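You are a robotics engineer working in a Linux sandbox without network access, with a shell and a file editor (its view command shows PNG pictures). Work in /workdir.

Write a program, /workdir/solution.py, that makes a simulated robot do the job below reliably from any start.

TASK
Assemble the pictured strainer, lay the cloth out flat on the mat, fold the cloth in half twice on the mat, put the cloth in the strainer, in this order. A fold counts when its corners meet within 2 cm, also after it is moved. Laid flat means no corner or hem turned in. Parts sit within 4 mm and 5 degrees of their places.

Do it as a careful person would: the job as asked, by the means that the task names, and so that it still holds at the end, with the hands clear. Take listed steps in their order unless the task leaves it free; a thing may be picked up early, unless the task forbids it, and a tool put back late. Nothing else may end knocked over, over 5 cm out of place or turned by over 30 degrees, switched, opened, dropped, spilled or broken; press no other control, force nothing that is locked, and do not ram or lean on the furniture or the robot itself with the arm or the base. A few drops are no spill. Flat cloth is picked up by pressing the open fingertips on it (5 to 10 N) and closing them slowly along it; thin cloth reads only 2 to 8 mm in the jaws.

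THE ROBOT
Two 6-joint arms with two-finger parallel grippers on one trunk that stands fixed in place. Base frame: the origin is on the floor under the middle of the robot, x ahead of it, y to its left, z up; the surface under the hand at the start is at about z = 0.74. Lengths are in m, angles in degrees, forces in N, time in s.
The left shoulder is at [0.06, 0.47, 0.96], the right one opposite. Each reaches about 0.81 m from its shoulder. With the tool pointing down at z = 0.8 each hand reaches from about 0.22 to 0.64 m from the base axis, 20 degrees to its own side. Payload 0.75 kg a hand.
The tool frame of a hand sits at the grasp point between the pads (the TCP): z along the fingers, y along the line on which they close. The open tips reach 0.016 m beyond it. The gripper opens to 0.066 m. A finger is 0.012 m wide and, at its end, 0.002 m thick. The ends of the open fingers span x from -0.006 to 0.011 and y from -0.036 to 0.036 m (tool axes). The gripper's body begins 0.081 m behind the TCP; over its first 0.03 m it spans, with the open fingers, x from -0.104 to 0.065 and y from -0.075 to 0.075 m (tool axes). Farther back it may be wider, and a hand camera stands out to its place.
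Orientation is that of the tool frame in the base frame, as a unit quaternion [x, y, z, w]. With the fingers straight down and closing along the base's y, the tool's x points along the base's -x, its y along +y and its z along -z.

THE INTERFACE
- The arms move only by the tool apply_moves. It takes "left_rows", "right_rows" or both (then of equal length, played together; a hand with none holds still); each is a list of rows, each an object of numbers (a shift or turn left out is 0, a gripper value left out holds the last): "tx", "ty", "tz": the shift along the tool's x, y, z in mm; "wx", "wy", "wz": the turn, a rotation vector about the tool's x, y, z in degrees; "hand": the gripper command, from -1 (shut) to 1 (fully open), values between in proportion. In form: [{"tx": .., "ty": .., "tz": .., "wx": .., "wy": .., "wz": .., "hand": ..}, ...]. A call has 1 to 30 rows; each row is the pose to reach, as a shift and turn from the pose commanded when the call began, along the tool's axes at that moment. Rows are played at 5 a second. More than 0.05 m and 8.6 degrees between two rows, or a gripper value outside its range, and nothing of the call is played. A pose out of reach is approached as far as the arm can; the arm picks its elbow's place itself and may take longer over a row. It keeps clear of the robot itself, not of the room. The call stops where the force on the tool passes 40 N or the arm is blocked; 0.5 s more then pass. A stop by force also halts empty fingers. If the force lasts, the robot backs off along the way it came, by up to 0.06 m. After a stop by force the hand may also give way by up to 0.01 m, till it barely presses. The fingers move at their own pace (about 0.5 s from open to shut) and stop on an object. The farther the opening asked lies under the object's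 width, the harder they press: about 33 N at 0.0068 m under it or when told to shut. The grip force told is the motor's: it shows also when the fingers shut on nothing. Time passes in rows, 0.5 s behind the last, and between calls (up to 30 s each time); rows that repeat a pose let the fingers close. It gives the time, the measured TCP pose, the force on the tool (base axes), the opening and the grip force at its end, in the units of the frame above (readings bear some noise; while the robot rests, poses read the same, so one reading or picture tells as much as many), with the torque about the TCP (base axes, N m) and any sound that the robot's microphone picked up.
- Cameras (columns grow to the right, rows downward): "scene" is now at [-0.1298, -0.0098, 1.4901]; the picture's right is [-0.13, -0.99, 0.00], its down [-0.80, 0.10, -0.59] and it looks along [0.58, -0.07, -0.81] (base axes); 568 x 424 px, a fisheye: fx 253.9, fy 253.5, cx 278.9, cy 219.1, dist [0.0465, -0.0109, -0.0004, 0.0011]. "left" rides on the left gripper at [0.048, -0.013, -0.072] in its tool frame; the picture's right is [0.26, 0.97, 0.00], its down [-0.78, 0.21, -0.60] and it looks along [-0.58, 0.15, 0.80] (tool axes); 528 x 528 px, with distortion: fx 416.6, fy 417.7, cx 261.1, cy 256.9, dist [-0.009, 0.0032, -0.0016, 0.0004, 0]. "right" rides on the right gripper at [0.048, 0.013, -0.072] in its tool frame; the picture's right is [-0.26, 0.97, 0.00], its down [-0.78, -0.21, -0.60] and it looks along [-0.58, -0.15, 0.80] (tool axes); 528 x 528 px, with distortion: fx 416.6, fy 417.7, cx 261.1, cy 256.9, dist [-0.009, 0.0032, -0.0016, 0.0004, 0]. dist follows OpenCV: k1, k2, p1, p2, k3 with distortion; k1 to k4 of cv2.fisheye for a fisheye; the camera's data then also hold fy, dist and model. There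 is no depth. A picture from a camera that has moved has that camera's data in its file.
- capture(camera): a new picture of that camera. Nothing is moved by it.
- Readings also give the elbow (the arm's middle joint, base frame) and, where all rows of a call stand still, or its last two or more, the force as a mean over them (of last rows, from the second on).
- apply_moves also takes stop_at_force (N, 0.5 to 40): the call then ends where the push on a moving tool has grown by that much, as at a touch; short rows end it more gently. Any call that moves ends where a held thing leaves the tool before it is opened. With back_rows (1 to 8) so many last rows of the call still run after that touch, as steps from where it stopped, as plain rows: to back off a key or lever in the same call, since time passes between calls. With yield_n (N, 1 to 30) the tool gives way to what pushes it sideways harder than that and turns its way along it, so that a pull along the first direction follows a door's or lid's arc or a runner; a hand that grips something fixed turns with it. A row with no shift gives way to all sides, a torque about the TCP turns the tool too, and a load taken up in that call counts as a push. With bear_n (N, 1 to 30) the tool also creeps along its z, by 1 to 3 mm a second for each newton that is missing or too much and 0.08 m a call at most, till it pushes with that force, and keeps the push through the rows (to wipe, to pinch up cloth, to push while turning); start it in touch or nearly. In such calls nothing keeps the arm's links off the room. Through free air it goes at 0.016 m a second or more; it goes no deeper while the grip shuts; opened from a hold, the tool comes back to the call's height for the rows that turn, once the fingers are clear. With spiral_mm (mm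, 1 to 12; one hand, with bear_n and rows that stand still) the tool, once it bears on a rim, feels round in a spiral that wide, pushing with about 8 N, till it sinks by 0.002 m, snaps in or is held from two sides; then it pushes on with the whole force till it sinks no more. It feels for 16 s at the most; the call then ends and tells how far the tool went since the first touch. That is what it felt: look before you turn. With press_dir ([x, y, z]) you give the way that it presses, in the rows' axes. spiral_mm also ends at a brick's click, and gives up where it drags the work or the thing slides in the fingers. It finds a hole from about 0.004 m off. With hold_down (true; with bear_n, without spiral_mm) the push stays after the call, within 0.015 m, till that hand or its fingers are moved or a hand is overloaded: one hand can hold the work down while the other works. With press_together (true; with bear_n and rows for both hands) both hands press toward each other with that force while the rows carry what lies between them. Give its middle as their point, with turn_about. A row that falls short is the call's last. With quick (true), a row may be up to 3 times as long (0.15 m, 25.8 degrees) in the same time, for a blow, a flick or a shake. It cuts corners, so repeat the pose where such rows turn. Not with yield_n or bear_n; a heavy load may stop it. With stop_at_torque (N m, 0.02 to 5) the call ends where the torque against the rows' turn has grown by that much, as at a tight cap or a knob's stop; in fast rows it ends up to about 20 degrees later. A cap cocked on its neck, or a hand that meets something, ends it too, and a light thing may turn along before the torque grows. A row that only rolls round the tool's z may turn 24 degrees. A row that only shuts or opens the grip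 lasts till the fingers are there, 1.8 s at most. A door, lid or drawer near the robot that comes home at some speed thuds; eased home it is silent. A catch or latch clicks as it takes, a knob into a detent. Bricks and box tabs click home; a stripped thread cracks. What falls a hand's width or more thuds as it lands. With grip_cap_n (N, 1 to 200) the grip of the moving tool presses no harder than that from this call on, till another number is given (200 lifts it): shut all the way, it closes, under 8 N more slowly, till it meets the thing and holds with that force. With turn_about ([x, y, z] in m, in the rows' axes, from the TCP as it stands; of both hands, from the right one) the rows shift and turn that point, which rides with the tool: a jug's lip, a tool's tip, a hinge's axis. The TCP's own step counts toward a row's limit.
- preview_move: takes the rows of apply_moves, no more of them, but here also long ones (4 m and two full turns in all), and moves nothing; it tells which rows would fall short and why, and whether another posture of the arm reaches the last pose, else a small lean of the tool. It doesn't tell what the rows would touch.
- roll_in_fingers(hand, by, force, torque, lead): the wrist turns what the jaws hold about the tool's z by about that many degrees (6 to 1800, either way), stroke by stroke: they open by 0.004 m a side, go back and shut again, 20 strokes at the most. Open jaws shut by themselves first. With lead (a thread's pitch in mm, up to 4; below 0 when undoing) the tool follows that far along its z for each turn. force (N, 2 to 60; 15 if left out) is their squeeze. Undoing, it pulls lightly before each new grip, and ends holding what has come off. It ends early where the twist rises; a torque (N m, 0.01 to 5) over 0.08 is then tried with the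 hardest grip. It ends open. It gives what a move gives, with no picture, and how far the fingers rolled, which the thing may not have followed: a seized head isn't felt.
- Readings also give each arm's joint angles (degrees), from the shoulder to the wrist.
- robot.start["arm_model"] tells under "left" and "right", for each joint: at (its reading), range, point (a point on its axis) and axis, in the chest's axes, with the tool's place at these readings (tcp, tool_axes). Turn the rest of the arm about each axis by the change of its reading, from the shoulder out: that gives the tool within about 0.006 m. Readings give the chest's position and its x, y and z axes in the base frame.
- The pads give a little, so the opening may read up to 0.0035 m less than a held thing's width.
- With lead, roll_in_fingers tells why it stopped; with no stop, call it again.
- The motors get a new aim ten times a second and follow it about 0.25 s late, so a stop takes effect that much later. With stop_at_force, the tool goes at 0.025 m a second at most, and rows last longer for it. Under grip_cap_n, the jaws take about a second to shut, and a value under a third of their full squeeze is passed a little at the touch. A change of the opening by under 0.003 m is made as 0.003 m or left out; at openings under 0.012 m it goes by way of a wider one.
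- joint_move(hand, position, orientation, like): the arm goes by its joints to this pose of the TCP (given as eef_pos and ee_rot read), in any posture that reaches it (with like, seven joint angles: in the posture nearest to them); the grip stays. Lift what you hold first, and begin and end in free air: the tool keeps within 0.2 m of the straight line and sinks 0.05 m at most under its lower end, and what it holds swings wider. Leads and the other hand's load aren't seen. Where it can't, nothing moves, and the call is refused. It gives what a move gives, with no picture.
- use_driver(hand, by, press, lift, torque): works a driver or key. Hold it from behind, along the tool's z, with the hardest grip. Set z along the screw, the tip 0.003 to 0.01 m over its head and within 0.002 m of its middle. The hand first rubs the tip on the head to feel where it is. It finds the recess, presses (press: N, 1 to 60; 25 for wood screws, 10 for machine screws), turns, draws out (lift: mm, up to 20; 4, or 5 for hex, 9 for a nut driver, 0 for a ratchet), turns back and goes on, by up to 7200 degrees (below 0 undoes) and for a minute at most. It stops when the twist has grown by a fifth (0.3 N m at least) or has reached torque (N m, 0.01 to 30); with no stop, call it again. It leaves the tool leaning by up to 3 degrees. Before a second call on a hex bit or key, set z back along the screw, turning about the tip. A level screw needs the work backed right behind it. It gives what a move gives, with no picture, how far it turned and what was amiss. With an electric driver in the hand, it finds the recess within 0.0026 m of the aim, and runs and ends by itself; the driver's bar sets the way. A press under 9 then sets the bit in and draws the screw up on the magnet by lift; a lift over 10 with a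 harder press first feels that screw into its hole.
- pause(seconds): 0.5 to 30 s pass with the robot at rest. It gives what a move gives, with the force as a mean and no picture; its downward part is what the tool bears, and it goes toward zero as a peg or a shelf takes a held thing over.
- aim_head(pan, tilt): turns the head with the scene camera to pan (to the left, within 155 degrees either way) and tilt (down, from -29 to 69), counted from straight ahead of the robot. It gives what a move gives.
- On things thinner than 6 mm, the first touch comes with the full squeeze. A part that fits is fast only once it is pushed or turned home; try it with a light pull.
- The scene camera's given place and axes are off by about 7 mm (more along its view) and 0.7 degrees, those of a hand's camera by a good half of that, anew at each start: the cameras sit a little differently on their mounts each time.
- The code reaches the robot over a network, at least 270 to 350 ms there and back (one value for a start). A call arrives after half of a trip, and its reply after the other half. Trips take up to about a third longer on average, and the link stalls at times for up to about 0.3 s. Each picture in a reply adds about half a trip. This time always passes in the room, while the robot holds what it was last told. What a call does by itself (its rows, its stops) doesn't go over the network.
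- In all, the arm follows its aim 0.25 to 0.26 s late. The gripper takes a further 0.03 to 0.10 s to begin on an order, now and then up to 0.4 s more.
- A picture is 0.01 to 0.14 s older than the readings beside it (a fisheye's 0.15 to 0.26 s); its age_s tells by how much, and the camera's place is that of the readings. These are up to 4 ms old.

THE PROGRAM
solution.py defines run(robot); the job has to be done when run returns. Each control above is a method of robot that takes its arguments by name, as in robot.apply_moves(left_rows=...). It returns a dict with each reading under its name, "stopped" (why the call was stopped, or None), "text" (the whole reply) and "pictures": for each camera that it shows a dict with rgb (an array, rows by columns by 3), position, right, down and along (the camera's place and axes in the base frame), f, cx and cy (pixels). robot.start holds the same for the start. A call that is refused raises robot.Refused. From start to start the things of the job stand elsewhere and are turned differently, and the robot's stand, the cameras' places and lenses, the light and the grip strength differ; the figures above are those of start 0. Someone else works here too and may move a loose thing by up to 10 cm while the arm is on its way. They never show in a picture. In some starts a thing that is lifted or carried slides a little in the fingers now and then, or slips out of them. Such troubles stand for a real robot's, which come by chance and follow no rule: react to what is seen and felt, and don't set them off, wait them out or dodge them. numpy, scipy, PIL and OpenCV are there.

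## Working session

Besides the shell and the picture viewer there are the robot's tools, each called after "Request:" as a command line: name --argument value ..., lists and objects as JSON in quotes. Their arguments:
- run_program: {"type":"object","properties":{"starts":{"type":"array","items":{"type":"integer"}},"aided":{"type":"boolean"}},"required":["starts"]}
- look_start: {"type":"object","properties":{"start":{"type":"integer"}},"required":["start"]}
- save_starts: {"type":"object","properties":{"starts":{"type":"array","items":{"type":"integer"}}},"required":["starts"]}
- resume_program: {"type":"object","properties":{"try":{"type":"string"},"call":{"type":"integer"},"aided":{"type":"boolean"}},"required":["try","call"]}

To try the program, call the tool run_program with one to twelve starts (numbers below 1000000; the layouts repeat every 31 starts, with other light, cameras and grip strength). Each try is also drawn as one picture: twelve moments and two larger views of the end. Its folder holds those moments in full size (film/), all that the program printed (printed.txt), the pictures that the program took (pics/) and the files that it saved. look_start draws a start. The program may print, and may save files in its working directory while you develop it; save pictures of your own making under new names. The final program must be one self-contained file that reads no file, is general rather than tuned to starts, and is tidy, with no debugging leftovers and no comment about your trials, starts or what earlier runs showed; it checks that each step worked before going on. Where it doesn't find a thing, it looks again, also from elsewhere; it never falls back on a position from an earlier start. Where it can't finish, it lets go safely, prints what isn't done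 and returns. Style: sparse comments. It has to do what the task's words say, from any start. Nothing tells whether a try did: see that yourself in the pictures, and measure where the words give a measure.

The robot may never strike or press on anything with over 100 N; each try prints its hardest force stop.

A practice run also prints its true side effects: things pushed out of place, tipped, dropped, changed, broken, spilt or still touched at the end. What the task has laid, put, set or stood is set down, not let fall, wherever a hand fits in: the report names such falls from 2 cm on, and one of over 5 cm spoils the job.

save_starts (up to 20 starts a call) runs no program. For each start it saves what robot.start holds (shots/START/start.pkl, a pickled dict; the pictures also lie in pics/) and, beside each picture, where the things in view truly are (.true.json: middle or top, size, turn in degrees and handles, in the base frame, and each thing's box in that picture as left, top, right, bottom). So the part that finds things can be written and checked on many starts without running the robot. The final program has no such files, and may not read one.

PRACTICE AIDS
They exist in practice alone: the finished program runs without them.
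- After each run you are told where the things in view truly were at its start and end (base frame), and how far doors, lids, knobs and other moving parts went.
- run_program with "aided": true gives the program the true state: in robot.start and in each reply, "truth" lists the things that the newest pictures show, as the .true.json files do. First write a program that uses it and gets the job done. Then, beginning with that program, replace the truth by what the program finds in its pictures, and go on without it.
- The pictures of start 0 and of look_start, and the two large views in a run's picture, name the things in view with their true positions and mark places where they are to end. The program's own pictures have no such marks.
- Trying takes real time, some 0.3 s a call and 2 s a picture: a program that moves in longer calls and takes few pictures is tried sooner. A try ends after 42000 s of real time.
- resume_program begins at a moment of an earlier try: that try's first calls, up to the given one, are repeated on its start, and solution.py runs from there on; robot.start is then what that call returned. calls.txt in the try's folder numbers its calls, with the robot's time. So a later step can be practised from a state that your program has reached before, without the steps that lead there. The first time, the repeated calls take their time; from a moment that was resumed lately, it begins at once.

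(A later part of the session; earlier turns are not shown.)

```bash
cd /workdir && wc -l src/*.py exp/*.py && cat src/75_steps.py
```

```text
   219 src/10_core.py
   143 src/15_shapes.py
   369 src/20_arm.py
   135 src/30_calibration.py
   132 src/40_parts.py
   345 src/50_assembly.py
   164 src/60_cloth_vision.py
   257 src/70_cloth.py
   294 src/75_steps.py
   208 src/85_dbg.py
    78 exp/common.py
    27 exp/e1.py
    10 exp/e2.py
   189 exp/e3.py
    55 exp/e4.py
    62 exp/e5.py
    69 exp/e6.py
    72 exp/e7.py
     8 exp/r1.py
     8 exp/r2.py
    32 exp/r3.py
    21 exp/r4.py
  2897 total


# ---------------------------------------------------------------- spreading, folding and stowing the cloth

VARIANT = dict(hem=0, hem_release='plain', near=0, opening=0.04, two_opening=0.06, two_press=8, bias=0.007, inset=0.052, edge=1)  # DBG
RELEASES = dict(sweep=(30, dict(opening=0.016, sweep=0.028, lift=0.005)), wide=(0, dict(opening=0.06)), plain=(0, dict(opening=0.03)), back=(-25, dict(opening=0.03)), ahead=(30, dict(opening=0.03)), low=(0, dict(opening=0.04, lift=-0.007)))  # DBG
# Where the fingertips meet, along the hem and inward from a corner, and their opening (mm).
STYLES = [(14, 11, 32), (14, 16, 40)]
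PLEAT = 0.015
AWAY = toward(0)


def landing(end, way, length, drag=0.04):
    """A way for the fingertips that lays hanging cloth down so that it trails behind them."""
    s = np.linspace(0, 1, 8)[:, None]
    path = end - way * (length + drag) * (1 - s) + UP * (length - 0.004) * (1 - 0.25 * s - 0.75 * s ** 2.5)
    return [path[0] + UP * 0.03, *path]


def part(routes, first, end=None):
    return {arm: route[first:end] for arm, route in routes.items()}


class Laundry(Handling):
    def __init__(self, rig, mat, sieve):
        super().__init__(rig, mat, sieve)
        # The flat cloth's place: on the mat, and as far as it allows in both arms' reach.
        self.place = self.middle + [-0.02, np.clip(-0.4 * self.middle[1], -0.02, 0.01), 0]

    def on_mat(self, points, margin=0.0):
        return square_distance(self.mat, points).max() < MAT_HALF - margin

    def over_edge(self, end, length):
        """A landing that draws the hanging cloth up over the table's near edge, which unrolls its hem."""
        x, z = self.middle[0] - MAT_HALF, TABLE + length
        return [at([x + dx, end[1]], z + dz) for dx, dz in ((0.02, 0.04), (-0.08, 0.025), (-0.08, -0.035), (0.01, -0.035))] + [end]

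    def lay(self, routes, way, style):
        """Follow the routes down to the mat and let go there."""
        lean, options = RELEASES[style]
        if not self.carry(routes, step=0.018, lean=np.cross(-way, UP) * lean):
            return False
        dbg_cloth('laid', self, DBG.get('pairs')); dbg([(arm.name, int(norm(upright(arm.tool())[0])), mm(tips(arm.tool()) - routes[arm][-1])) for arm in routes], dbg_widths(self))  # DBG
        self.release(way * ('sweep' in options), **options)
        return True

    # ------------------------------------------------------------ spreading

    def take_corner(self, sight, skip):
        """Pinch a corner of the outline, with the left hand if it gets there. Returns the arm that holds it."""
        corners = sight.corners[skip:] + sight.corners[:skip]
        for arm, corner in itertools.product(self.rig.arms, corners):
            pinches = {arm: Pinch(corner.place + corner.inward * 0.015, heading(corner.inward) + 90, 0.042, slack=45)}
            cost, poses = self.choose(pinches)
            if cost < 8:
                dbg('CORNER', arm.name, corner.place, corner.doubt, 'off', dbg_off(self, corner.place), cost)  # DBG
                return arm if self.pinch(pinches, poses, tries=2) else None
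        raise Failed('no corner of the cloth is in reach')

    def hang(self, arm, point, roll):
        """Lift the held cloth clear of the table and bring it to point, with the wrist at that angle."""
        T = arm.tool(arm.goal)
        here, inward = tips(T), unit(at(point - tips(T), 0))
        swing = arm.bearing(point) + roll - arm.bearing(here) - wrap(heading(-upright(T)[1][:, 0]) - arm.bearing(here))
        self.rig.park(self.rig.other(arm))
        return self.carry({arm: [here + inward * 0.03 + UP * 0.11, at(here + inward * 0.11, 1.09), point]}, {arm: np.array([0, 0.6, 1]) * swing})

    def second_pinches(self, sight, held):
        """Costs and pinches for the right hand: on a corner next to the held one, or on a hem by the farthest."""
        farthest = norm(sight.outline - held).max()
        for corner in sight.corners:
            distance = norm(corner.place - held)
            if distance > max(farthest - 0.015, SIDE):
                for hem in sight.legs(corner):
                    length = min(norm(hem - corner.place), 0.11)
                    spot = corner.place + unit(hem - corner.place) * max(length - 0.02, 0.02)
                    inward = sight.inward(spot, 0.015)
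                    yield (corner.doubt + abs(corner.angle - 90) / 30 + 3 - 30 * length,
                           Pinch(spot + inward * 0.011, heading(inward), 0.032, slack=30, creep=0.006))
            elif distance > 0.19:
                yield 2 * corner.doubt - 1, self.corner_pinch(corner, unit(held - corner.place))[0]

    def trail(self):
        """The left hand draws the hanging cloth down along the mat. Returns the right hand's pinch on it."""
        rig, start = self.rig, np.array([0.42, min(self.middle[1], -0.01), 1.13])
        end = at(start + [0, 0.36, 0], MAT_TOP + 0.02)
        for roll, limit in ((-30, 4), (60, 5), (15, np.inf)):
            if not self.hang(rig.left, start, roll):
                return None
            rig.rest(1)
            if not self.carry({rig.left: [start + [0, 0.02, -0.04], end]}, step=0.02):
                return None
            sight = self.look(end - [0.02, 0.26, 0], 0.17)
            dbg_cloth('kite', self)  # DBG
            for cost, pinch in sorted(self.second_pinches(sight, end), key=lambda option: option[0]) if sight.found else []:
                dbg('tip', cost, pinch.spot[:2], 'off', dbg_off(self, pinch.spot), norm(pinch.spot - end))  # DBG
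                poses = cost < limit and self.choose({rig.right: pinch})[1]
                if poses:
                    return {rig.right: pinch}, poses
                if cost > limit:
                    break
        return None

    def open_out(self, sight, skip):
        """Hang the cloth from a corner, take it with the other hand as well, and lay it out."""
        rig, arm = self.rig, self.take_corner(sight, skip)
        if arm is rig.right:
            if self.hang(arm, np.array([0.36, self.middle[1] - 0.06, 1.1]), 0):
                self.carry({arm: [at([0.34, 0.13], MAT_TOP + 0.02)]}, step=0.02)
            return False
        second = arm and self.trail()
        if not second or not self.pinch(*second, tries=2):
            return False
        points = self.held_at()
        width = norm(points[rig.left] - points[rig.right]) - 0.01
        return self.through({arm: p + UP * 0.05 for arm, p in points.items()}) and self.lay_out(self.stretch(width), 0.02, False, 'sweep')

    def line(self, middle, width):
        return {arm: middle + [0, arm.side * width / 2, 0] for arm in self.rig.arms}

    def through(self, *stages, step=0.025):
        return self.carry({arm: [stage[arm] for stage in stages] for arm in stages[0]}, step=step)

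    def stretch(self, width):
        """Part the hands over the mat till the cloth just holds them back; returns how far apart they are then, or None if it is lost."""
        rig, high, lags = self.rig, at([0.45, self.place[1] + 0.015], 1.01), []
        for wanted in np.arange(width - 0.012, 0.4, 0.012):
            if not self.through(self.line(high, wanted), step=0.025):
                return None
            width = tips(rig.left.tool())[1] - tips(rig.right.tool())[1]
            dbg('stretching', wanted, width, dbg_widths(self))  # DBG
            lags.append(wanted - width)
            if len(lags) > 2 and lags[-1] > min(np.min(lags[1:]), 0.003) + 0.0045:
                break
        dbg('stretched', 0.0, width, dbg_widths(self)); dbg_cloth('taut', self)  # DBG
        return width - 0.002

    def laying_path(self, width, gathered, away):
        length = min(SIDE - gathered, SIDE ** 2 / (width + 0.025))
        end = self.place + [0, max(0, self.middle[1] - 0.145 + width / 2 - self.place[1]), 0.008]
        ahead = AWAY * (SIDE / 2 - gathered)
        return self.over_edge(end + ahead, SIDE - gathered) if away else landing(end - ahead, -AWAY, length)

    def lay_out(self, width, gathered, away, style):
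        """Lay the cloth that hangs between the hands down, away from the robot or toward it."""
        if width is None:
            return False
        first, *path = [self.line(p, width) for p in self.laying_path(width, gathered, away)]
        if not self.through(first):
            return False
        self.rig.rest(0.8)
        dbg_cloth('curtain', self); dbg(dbg_widths(self))  # DBG
        return self.lay({arm: [stage[arm] for stage in path] for arm in self.rig.arms}, AWAY if away else -AWAY, style)

    @staticmethod
    def corner_pinch(corner, along, straight=False):
        """A pinch across that hem of the corner which runs most nearly along the given way; also the hem's direction."""
        inset, depth, opening = np.array(STYLES[VARIANT['hem']]) / 1000
        side = np.sign(np.cross(along, corner.inward)[2]) or 1
        hem = along if straight else spin(-45 * side) @ corner.inward
        inward = spin(90 * side) @ hem
        return Pinch(corner.place + hem * inset + inward * depth, heading(inward), opening, slack=45, creep=0.006), hem

    def pair_job(self, sight, a, b):
        """Pinches at the corners a (left hand) and b, and the way from there to the mat."""
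        rig, along, straight = self.rig, unit(b.place - a.place), sight.off_hem(a, b) < 0.04
        inset, depth, opening = np.array(STYLES[VARIANT['hem']]) / 1000
        (left, left_hem), (right, right_hem) = self.corner_pinch(a, along, straight), self.corner_pinch(b, -along, straight)
        pinches, middle, apart = {rig.left: left, rig.right: right}, (left.spot + right.spot) / 2, left.spot - right.spot
        swing, width = wrap(90 - heading(apart)), np.clip(norm(b.place - a.place), 0.262, 0.272) - 2 * inset + 0.003
        inward = unit(sight.points.mean(0) - middle)
        near = (spin(swing) @ inward)[0] > 0
        away = not near or VARIANT['near']
        path = self.laying_path(width, depth + opening / 2, away)
        lifts = [middle + inward * 0.01 + UP * 0.04, at(middle + inward * 0.04, 0.87), at(middle * 0.6 + path[0] * 0.4, 0.96),
                 at(middle * 0.3 + path[0] * 0.7, 1.02)]
        shares = np.array([0, 0, 0.5] + [1] * (len(path) + 1))
        slack = max(min(norm(apart), width) - 0.017, 0.15)
        widths = [norm(apart) - 0.004] + [slack] * 3 + [width] * len(path)
        routes = {arm: [p + spin(swing * s) @ unit(apart) * arm.side * w / 2 for p, s, w in zip(lifts + path, shares, widths)] for arm in rig.arms}
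        turns = {arm: (swing + wrap(heading(-apart) - heading(hem))) * shares for arm, hem in zip(rig.arms, (left_hem, -right_hem))}
        cost, poses = self.choose(pinches, routes, turns)
        return cost + abs(swing) / 60 + 3 * near, pinches, poses, routes, turns, width if straight else None, slack, away, near

    def lay_by_corners(self, sight, pairs):
        """Lift the cloth by two corners and lay it on the mat."""
        best = np.inf,
        for doubt, a, b in pairs:
            for pair in ((a, b), (b, a)):
                if doubt + 1 < best[0] and pair[0].place[1] > pair[1].place[1] - 0.08:
                    job = self.pair_job(sight, *pair)
                    dbg('hem', doubt, job[0], [dbg_off(self, c.place) for c in pair], [dbg_ids(self, c.place)[0] for c in pair], job[5] is not None)  # DBG
                    best = min(best, (doubt + job[0] / 3,) + job[1:], key=lambda b: b[0])
        if best[0] == np.inf:
            raise Failed('no two corners of the cloth are in reach')
        _, pinches, poses, routes, turns, width, slack, away, near = best
        dbg('chosen', 'near' if near else 'far', 'away' if away else 'toward')  # DBG
        if not (self.pinch(pinches, poses) and self.carry(part(routes, 0, 1)) and self.carry(part(routes, 1, 4), part(turns, 1, 4))):
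            return False
        _, depth, opening = np.array(STYLES[VARIANT['hem']]) / 1000
        return self.lay_out(width or self.stretch(slack + 0.01), depth + opening / 2, away, 'plain' if near else VARIANT['hem_release'])

    def lies_flat(self, sight):
        if sight.area < 0.93:
            return False
        corners, sides, stray = sight.rectangle()
        dbg('flat?', sight.area, mm(sides[:3]), mm(sides[3:]), stray, [dbg_off(self, p) for p in corners], corners.mean(0) - self.place, heading(corners[3] + corners[2] - corners[0] - corners[1]))  # DBG
        return sides.min() > 0.256 and stray < 0.012 and self.on_mat(corners, -0.008)

    def spread(self, sight=None):
        """Lay the cloth flat on the mat; returns the sight of it."""
        pair_tries = misses = 0
        for _ in range(14):
            sight = sight or self.find()
            DBG['pairs'] = None; dbg_cloth('STATE', self); dbg_time()  # DBG
            if self.lies_flat(sight) and False or dbg_flat(self):
                return sight
            pairs = [pair for pair in sight.pairs() if pair[0] < (9 if sight.area > 0.7 else 7)][:3]
            by_pair = pairs and sight.area > 0.33 and abs(sight.middle[1]) < 0.25 and pair_tries < (6 if sight.area > 0.7 else 2)
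            try:
                if by_pair:
                    pair_tries += 1
                    DBG['hems'] += 1; VARIANT.update(hem=DBG['hems'] // 3 % 2, hem_release=('plain', 'back', 'low')[DBG['hems'] % 3], near=DBG['hems'] // 2 % 2); dbg('HEM', VARIANT['hem'], VARIANT['hem_release'])  # DBG
                    done = self.lay_by_corners(sight, pairs)
                else:
                    pair_tries = 0
                    done = self.open_out(sight, misses % 3)
                    misses = 0 if done else misses + 1
            except Failed as trouble:
                dbg('TROUBLE', trouble)  # DBG
                pair_tries, done = 6 if by_pair else 0, False
            dbg('STEP', 'hem' if by_pair else 'corner', done, dbg_widths(self))  # DBG
            if self.rig.holding:
                self.put_down()
            sight = self.find(self.place if done else sight.middle)
        raise Failed('the cloth could not be laid flat')

    # ------------------------------------------------------------ folding

    def hang_job(self, pinches, path, way, swing=0.0):
        """Cost, poses, routes and turns for lifting the pinched cloth and laying it along the path."""
        middle = np.mean([pinch.spot for pinch in pinches.values()], 0)
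        lifts = [middle + UP * 0.04, *np.linspace(at(middle, path[0][2]), path[0], 4)]
        shares = np.array([0, 0, 1 / 3, 2 / 3] + [1] * len(path))
        routes = {arm: [p + spin(swing * s) @ (pinch.spot - middle) for p, s in zip(lifts + path[1:], shares)] for arm, pinch in pinches.items()}
        turns = dict.fromkeys(pinches, swing * shares)
        cost, poses = self.choose(pinches, routes, turns)
        return cost + abs(swing) / 90, pinches, poses, routes, turns, way

    def fold(self, job, release, least=FIRM):
        cost, pinches, poses, routes, turns, way = job
        if cost == np.inf:
            raise Failed('the hands do not reach across the cloth')
        dbg('fold plan', cost, [(arm.name, p.spot[:2], int(turns[arm][-1])) for arm, p in pinches.items()], heading(way))  # DBG
        crease = np.mean([p.spot for p in pinches.values()], 0); DBG['pairs'] = dbg_pairs(self, crease, list(pinches.values())[0].closing)  # DBG
        if not self.pinch(pinches, poses, least):
            return False
        dbg_cloth('gathered', self, DBG['pairs']); [self.rig.look(arm) for arm in pinches]  # DBG
        if not (self.carry(part(routes, 0, 2), step=0.018) and self.carry(part(routes, 2, 5), part(turns, 2, 5), step=0.018)):
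            return False
        self.rig.rest(0.8)
        dbg_cloth('lifted', self, DBG['pairs']); dbg(dbg_widths(self), [tips(arm.tool()) for arm in pinches]); self.rig.look()  # DBG
        return self.lay(part(routes, 5), way, release)

    def fold_once(self, sight):
        """Lift the cloth along its middle line, so that both halves hang, and lay it down with the hems toward the robot."""
        quad, y = sight.rectangle()[0], self.middle[1]
        ends = (quad[0] + quad[3]) / 2, (quad[1] + quad[2]) / 2
        along, self.folded = unit(ends[0] - ends[1]), at([self.middle[0] - 0.07, y + np.clip(-y, -0.025, 0.025)], MAT_TOP)
        pinches = {arm: Pinch(end - along * arm.side * 0.025 + spin(90) @ along * 0.002, heading(along) + 90, VARIANT['opening']) for arm, end in zip(self.rig.arms, ends)}
        end = self.folded + AWAY * (SIDE / 4 - PLEAT) + UP * 0.009
        path = self.over_edge(end, SIDE / 2 - PLEAT) if VARIANT['edge'] else landing(end, AWAY, SIDE / 2 - PLEAT)
        return self.fold(self.hang_job(pinches, path, AWAY, wrap(90 - heading(along))), 'sweep')

    def fold_again(self, sight):
        """The same with the left hand across the strip. The half that lands on top is pushed out by the bend, so it is taken shorter."""
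        quad, way = sight.quad(), toward(90)
        along = unit(quad[0] + quad[3] - quad[1] - quad[2])
        self.folded = at([self.middle[0] - 0.07, max(-0.03, self.middle[1] - 0.07)], MAT_TOP)
        pinch = Pinch(quad.mean(0) - along * VARIANT['bias'], heading(along), VARIANT['two_opening'], press=VARIANT['two_press'])
        path = landing(self.folded + way * (SIDE / 4 - PLEAT) + UP * 0.009, way, SIDE / 2 - PLEAT)
        return self.fold(self.hang_job({self.rig.left: pinch}, path, way, wrap(90 - heading(along))), 'sweep', 0.003)

    # ------------------------------------------------------------ stowing

    def stow(self, sight, place):
        """Take the folded cloth by a pleat behind its four corners, and lay it into the sieve."""
        quad, way = sight.quad(), toward(-135)
        outward = unit(quad[1] - quad.mean(0))
        pinch = Pinch(quad[1] - outward * VARIANT['inset'], heading(outward), 0.066, press=10)
        first, *path = landing(place + way * (0.095 - VARIANT['inset'] - PLEAT) + UP * 0.009, way, 0.19 - VARIANT['inset'] - PLEAT)
        dbg('stow', place)  # DBG
        job = self.hang_job({self.rig.right: pinch}, [first + UP * 0.025] + path, way, wrap(heading(way) - heading(outward)))
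        return self.fold(job, 'wide', 0.005)
```

```bash
cd /workdir && cat src/70_cloth.py
```

```text
# ---------------------------------------------------------------- handling the cloth

PRESS = 6.0
EMPTY = 0.0007
FIRM = 0.0014
LEANS = np.array([np.zeros(3)] + [toward(way) * size for size in range(4, 62, 4) for way in range(0, 360, 30)])
# The open fingertips close along a heading and meet at the spot, while the hand slides that way by so much.
# Slack is how far the heading may be changed; another try is made so much farther along it.
Pinch = collections.namedtuple('Pinch', 'spot closing opening slide scoop slack creep press', defaults=(0, 0, 0, 0, PRESS))


def upright(T):
    """A tool's lean, as a rotation vector in degrees, and its orientation without it."""
    lean = unit(np.cross(T[:3, 2], UP)) * np.degrees(np.arccos(min(1, -T[2, 2])))
    return lean, turn(-np.radians(lean)) @ T[:3, :3]


def pairings(options):
    """Choices of one (cost, poses...) for each arm in which the arms keep apart: their costs and first poses, cheapest first."""
    for choice in sorted(itertools.product(*options.values()), key=lambda c: sum(option[0] for option in c)):
        poses = {arm: option[1] for arm, option in zip(options, choice)}
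        if len(choice) == 1 or (all(hand_gap(A, B) > 0.011 for A, B in zip(choice[0][1:], choice[1][1:]))
                                and arm_gap({arm: arm.reach(T, margin=-3) for arm, T in poses.items()}) > 0.008):
            yield sum(option[0] for option in choice), poses


def together(options):
    return next(pairings(options), (np.inf, None))


class Handling:
    """Looking at, pinching, carrying and releasing cloth with one hand or both."""

    def __init__(self, rig, mat, sieve):
        self.rig, self.mat, self.sieve = rig, mat, sieve
        self.middle = mat[:3, 3]
        dish = sieve @ inverse(SIEVE_SEAT)
        self.obstacles = [(DISH, dish), (SIEVE, sieve)] + [(RAIL, dish @ seat) for seat in RAIL_SEATS]

    def ground(self, p):
        if square_distance(self.sieve, p) < 0.101:
            return self.sieve[2, 3] + MESH_HEIGHT
        return MAT_TOP if square_distance(self.mat, p) < MAT_HALF else TABLE

    def crowding(self, T):
        """A cost for a hand close to the strainer, the table or what stands behind the mat; infinite if too close."""
        body = apply(T, HAND.points)
        low = body[body[:, 2] < 0.85]
        room = body[body[:, 0] > 0.22, 2].min(initial=1) - MAT_TOP + 0.005
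        if len(low):
            room = min([room] + [shape.distance(S, low) for shape, S in self.obstacles])
        behind = body[body[:, 1] < self.middle[1] + 0.3] - self.middle
        beyond = (behind[:, 0] - MAT_HALF - 0.15 * behind[:, 2]).max(initial=0)
        return np.inf if room < 0.003 else 100 * (max(0, 0.012 - room) + beyond)

    # ------------------------------------------------------------ looking

    def viewpoints(self, arm, centre, radius, shares=(1, 0.6, 0.2)):
        """Costs and poses from which the hand camera sees a circle on the table, steeply and whole."""
        marks = centre + np.array([toward(way) * radius * size for way in range(0, 360, 30) for size in (0.6, 1)])
        found = []
        for share, lean, row in itertools.product(shares, range(-18, 31, 6), (-0.2, -0.1, 0)):
            T = arm.viewpoint(centre, tool_down(arm.bearing(centre) * share + 70 * min(share, 0), lean), 0.12 + 1.7 * radius, row)
            if T[2, 3] > SAFE_HEIGHT + 0.05 and arm.reach(T, margin=4) is not None:
                own = apply(inverse(T @ arm.mount), marks)
                seen = View.sample(~arm.fingers, own[:, :2] / own[:, 2:] * arm.lens[0] + arm.lens[1])
                found.append((lean / 20 + 10 * (1 - seen.mean()) + self.crowding(T), T))
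        return sorted(found, key=lambda option: option[0])[:20]

    def look(self, centre, radius=0.19):
        """Two pictures of the cloth's place: one from each free hand, or both from the hand that gets there."""
        centre = at(centre, self.ground(centre))
        options = {arm: self.viewpoints(arm, centre, radius) for arm in self.rig.arms if arm not in self.rig.holding}
        options = {arm: found for arm, found in options.items() if found}
        if len(options) == 2 and abs(centre[1]) < 0.2 and together(options)[1]:
            self.rig.go(together(options)[1])
            return Sight([self.rig.look(arm) for arm in options], centre)
        views = []
        for arm in sorted(options, key=lambda arm: options[arm][0][0] - arm.side * centre[1] * 10)[:1]:
            for found in (options[arm], [] if self.rig.holding else self.viewpoints(arm, centre, radius, (-arm.side, arm.side * 0.01 - 0.8))):
                for _, T in found[:1]:
                    self.rig.go({arm: T})
                    views.append(self.rig.look(arm))
        if not views:
            raise Failed('no hand camera gets to see the cloth')
        return Sight(views, centre)

    def find(self, guess=None, radius=0.19):
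        """A sight of the whole cloth."""
        def places():
            if guess is not None:
                yield guess
            self.rig.park()
            yield from cloth_places(self.rig.look())
            yield from (self.middle + [dx, dy, 0] for dx, dy in ((0.08, 0.33), (0, 0), (-0.05, -0.325), (0, 0.55)))

        for place in places():
            with contextlib.suppress(Failed):
                sight = self.look(place, radius)
                if sight.found and not sight.whole:
                    sight = self.look(sight.middle, 0.22)
                if sight.found:
                    return sight
        raise Failed('the cloth was not found')

    # ------------------------------------------------------------ planning

    def grips(self, arm, pinch, flip):
        """Costs and tool poses for the pinch, with the hand camera on one side of the closing line."""
        found = []
        for swerve, lean in itertools.product(np.arange(-pinch.slack, pinch.slack + 1, 15), range(-44, 45, 4)):
            closing = pinch.closing + swerve
            R = turn(np.cross(toward(closing), UP) * np.radians(pinch.scoop)) @ tool_down(closing + flip, lean)
            height = self.ground(pinch.spot) + 0.006 * abs(R[2, 0]) + pinch.opening / 2 * abs(R[2, 1])
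            end = pose(at(pinch.spot, height) - R[:, 2] * TIP, R)
            T = shifted(end, -toward(closing) * pinch.slide)
            if all(arm.reach(S, margin=2) is not None for S in (T, backed(T, 0.05), end)):
                cost = abs(swerve) / 15 + abs(lean) / 20 + abs(wrap(closing + flip - arm.bearing(pinch.spot))) / 120 + self.crowding(T)
                found += [(cost, T, end)] * bool(cost < np.inf and self.crowding(end) < np.inf)
        return found

    def holds(self, arm, point, before, swing, lean):
        """Costs and poses with the fingertips at point that follow the pose before, turned by swing and leaned as wanted."""
        leaned, R = upright(before)
        roll = arm.reach(before, margin=-3)[5]
        twists = (0, 9, -9) if abs(roll) > 2.6 else (0,)
        costs = norm(LEANS - lean) / 10 + (norm(LEANS - leaned) / 12) ** 2
        for i, twist in itertools.product(np.argsort(costs), twists):
            S = turn(np.radians(LEANS[i])) @ spin(swing + twist) @ R
            T = pose(point - S[:, 2] * TIP, S)
            joints = arm.reach(T, margin=2)
            if joints is not None and abs(joints[5] - roll) < 2.8 and self.crowding(T) < 2:
                yield costs[i] + abs(twist) / 10, T, nudged(before, difference(T, before) / 2)

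    def plan(self, poses, routes, turns=None, lean=0):
        """Cost and poses that take the fingertips through the routes, turning them about the vertical by so many degrees."""
        begin = {arm: arm.reach(T, margin=-3) for arm, T in poses.items()}
        if any(q is None for q in begin.values()):
            return np.inf, None
        total, legs = 0, []
        for i in range(len(next(iter(routes.values())))):
            for count in (1, 20, 90):
                cost, leg = together({arm: list(itertools.islice(self.holds(
                    arm, np.array(routes[arm][i], float), T, np.diff(turns[arm], prepend=0)[i] if turns else 0, lean), count))
                    for arm, T in poses.items()})
                if leg:
                    break
            else:
                dbg('no leg', i, [routes[arm][i] for arm in routes]) if os.environ.get('LEGS') else None  # DBG
                return np.inf, None
            total, poses, legs = total + cost, leg, legs + [leg]
        try:
            self.rig.lines({arm: [leg[arm] for leg in legs] for arm in poses}, 0.03, begin)
        except Failed:
            return np.inf, None
        return total / len(legs), legs

    def choose(self, pinches, routes=None, turns=None):
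        """The cost and the poses of the best way to make the pinches and then follow the routes."""
        options = {(arm, flip): self.grips(arm, pinch, flip) for arm, pinch in pinches.items() for flip in (90, -90)}
        best = np.inf, None
        for flips in itertools.product((90, -90), repeat=len(pinches)):
            for cost, poses in itertools.islice(pairings({arm: options[arm, flip] for arm, flip in zip(pinches, flips)}), 0, 12, 4):
                if cost < best[0] and self.way_up(poses):
                    cost += self.plan(poses, routes, turns)[0] if routes else 0
                    best = min(best, (cost, poses), key=lambda b: b[0])
                    if cost < np.inf:
                        break
        return best

    # ------------------------------------------------------------ touching

    def way_up(self, poses, sweep=np.zeros(3)):
        """Routes that take the hands from these poses, after a level sweep, up to a safe height."""
        routes = {}
        for arm, T in poses.items():
            p, back = tips(T) + sweep, at(-T[:3, 2], 0)
            routes[arm] = [p, p + back * 0.02 + UP * 0.035, at(p + back * 0.06, max(SAFE_HEIGHT, p[2] + 0.06))][0 if sweep.any() else 1:]
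        legs = self.plan(poses, routes)[1]
        return legs and {arm: [leg[arm] for leg in legs] for arm in poses}

    def pinch(self, pinches, poses, least=FIRM, tries=3):
        """Come down on the cloth and pinch it; a hand that gets too little tries again, wider. True if every hand holds some."""
        rig, arms = self.rig, list(poses)
        if len(arms) + len(rig.holding) == 1:
            rig.park(rig.other(arms[0]))
        above = self.way_up(poses)
        rig.go({arm: above[arm][-1] for arm in arms}, {arm: pinches[arm].opening for arm in arms})
        rig.follow({arm: [above[arm][0], backed(T, 0.016)] for arm, T in poses.items()}, 0.025)
        rig.holding += arms
        for left in reversed(range(tries)):
            if rig.stopped or not self.gather(pinches, poses):
                return False
            arms = [arm for arm in arms if arm.width < least]
            if not arms or not left:
                break
            pinches = {arm: pinches[arm]._replace(spot=pinches[arm].spot + toward(pinches[arm].closing) * pinches[arm].creep,
                                                  opening=min(pinches[arm].opening + 0.012, FULL_OPEN)) for arm in arms}
            poses = {arm: shifted(poses[arm], toward(pinches[arm].closing) * pinches[arm].creep) for arm in arms}
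            rig.follow({arm: [shifted(arm.tool(arm.goal), UP * 0.004)] for arm in arms}, widths=dict.fromkeys(arms, 0.02))
            rig.follow({arm: [backed(T, 0.016)] for arm, T in poses.items()}, 0.008, widths={arm: pinches[arm].opening for arm in arms})
        return self.has_cloth()

    def gather(self, pinches, poses):
        """Press the open fingertips down and close them slowly."""
        rig, arms = self.rig, list(poses)
        rig.settle(arms, 0.002, 1, 2)
        if not rig.follow({arm: [shifted(T, -UP * 0.001)] for arm, T in poses.items()}, 0.006):
            return False
        rig.play({arm: [arm.goal] * 2 for arm in arms}, None, {arm: np.outer([0.5, 1], -pinches[arm].press * UP) for arm in arms})
        dbg('pressed', [(arm.name, mm(difference(arm.tool(), T)), last_force(arm), np.round(T[:3, 0], 1), int(norm(upright(T)[0]))) for arm, T in poses.items()])  # DBG
        shares = np.linspace(0, 1, 6)[1:]
        routes = {arm: [shifted(T, at(pinches[arm].spot - tips(T), -pinches[arm].opening / 2 * abs(T[2, 1])) * s) for s in shares]
                  for arm, T in poses.items()}
        done = rig.play(rig.lines(routes, 0.05), {arm: pinches[arm].opening * (1 - shares) for arm in arms},
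                        {arm: -pinches[arm].press * UP for arm in arms})
        dbg('pinched', [(arm.name, arm.width, mm(difference(arm.tool(), routes[arm][-1]))[:3]) for arm in arms], [round(pinches[arm].opening * 1000) for arm in arms])  # DBG
        return done

    def has_cloth(self):
        return not self.rig.stopped and all(arm.width > EMPTY for arm in self.rig.holding)

    def held_at(self):
        return {arm: tips(arm.tool(arm.goal)) for arm in self.rig.holding}

    def carry(self, routes, turns=None, step=0.025, lean=0):
        """Take the fingertips through the routes. True if the cloth is still held at the end."""
        legs = self.plan({arm: arm.tool(arm.goal) for arm in routes}, routes, turns, lean)[1]
        if legs is None:
            raise Failed('the hands do not reach the cloth\'s place')
        self.rig.follow({arm: [leg[arm] for leg in legs] for arm in routes}, step)
        return self.has_cloth()

    def release(self, way=np.zeros(3), opening=0.03, sweep=0.0, lift=0.0):
        """Open while the hands move along way, which unrolls the pinched hem, and rise."""
        rig = self.rig
        arms, rig.holding = rig.holding, []
        shares = np.linspace(0, 1, 4)[1:]
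        poses = {arm: arm.tool(arm.goal) for arm in arms}
        legs = self.plan(poses, {arm: [tips(T) + way * opening / 2 + UP * lift] for arm, T in poses.items()})[1] or [poses]
        routes = {arm: [nudged(T, difference(legs[0][arm], T) * s) for s in shares] for arm, T in poses.items()}
        paths = rig.lines(routes, 0.05)
        rig.play(paths, {arm: np.linspace(0, opening, len(path) + 1)[1:] for arm, path in paths.items()})
        dbg_cloth('opened', self, DBG.get('pairs'))  # DBG
        poses = {arm: arm.tool(arm.goal) for arm in arms}
        rig.follow(self.way_up(poses, way * sweep) or self.way_up(poses) or {arm: [shifted(T, UP * 0.1)] for arm, T in poses.items()}, 0.018)

    def put_down(self):
        """Lower whatever the hands still hold, and let go."""
        points = self.held_at()
        with contextlib.suppress(Failed):
            if max(p[2] for p in points.values()) > MAT_TOP + 0.03:
                low = {arm: np.clip(at(p, 0), self.middle + [-0.12, -0.12, 0.02], self.middle + [0.1, 0.35, 0.02]) for arm, p in points.items()}
                self.carry({arm: [at(low[arm], p[2]), low[arm]] for arm, p in points.items()})
        self.release()
```

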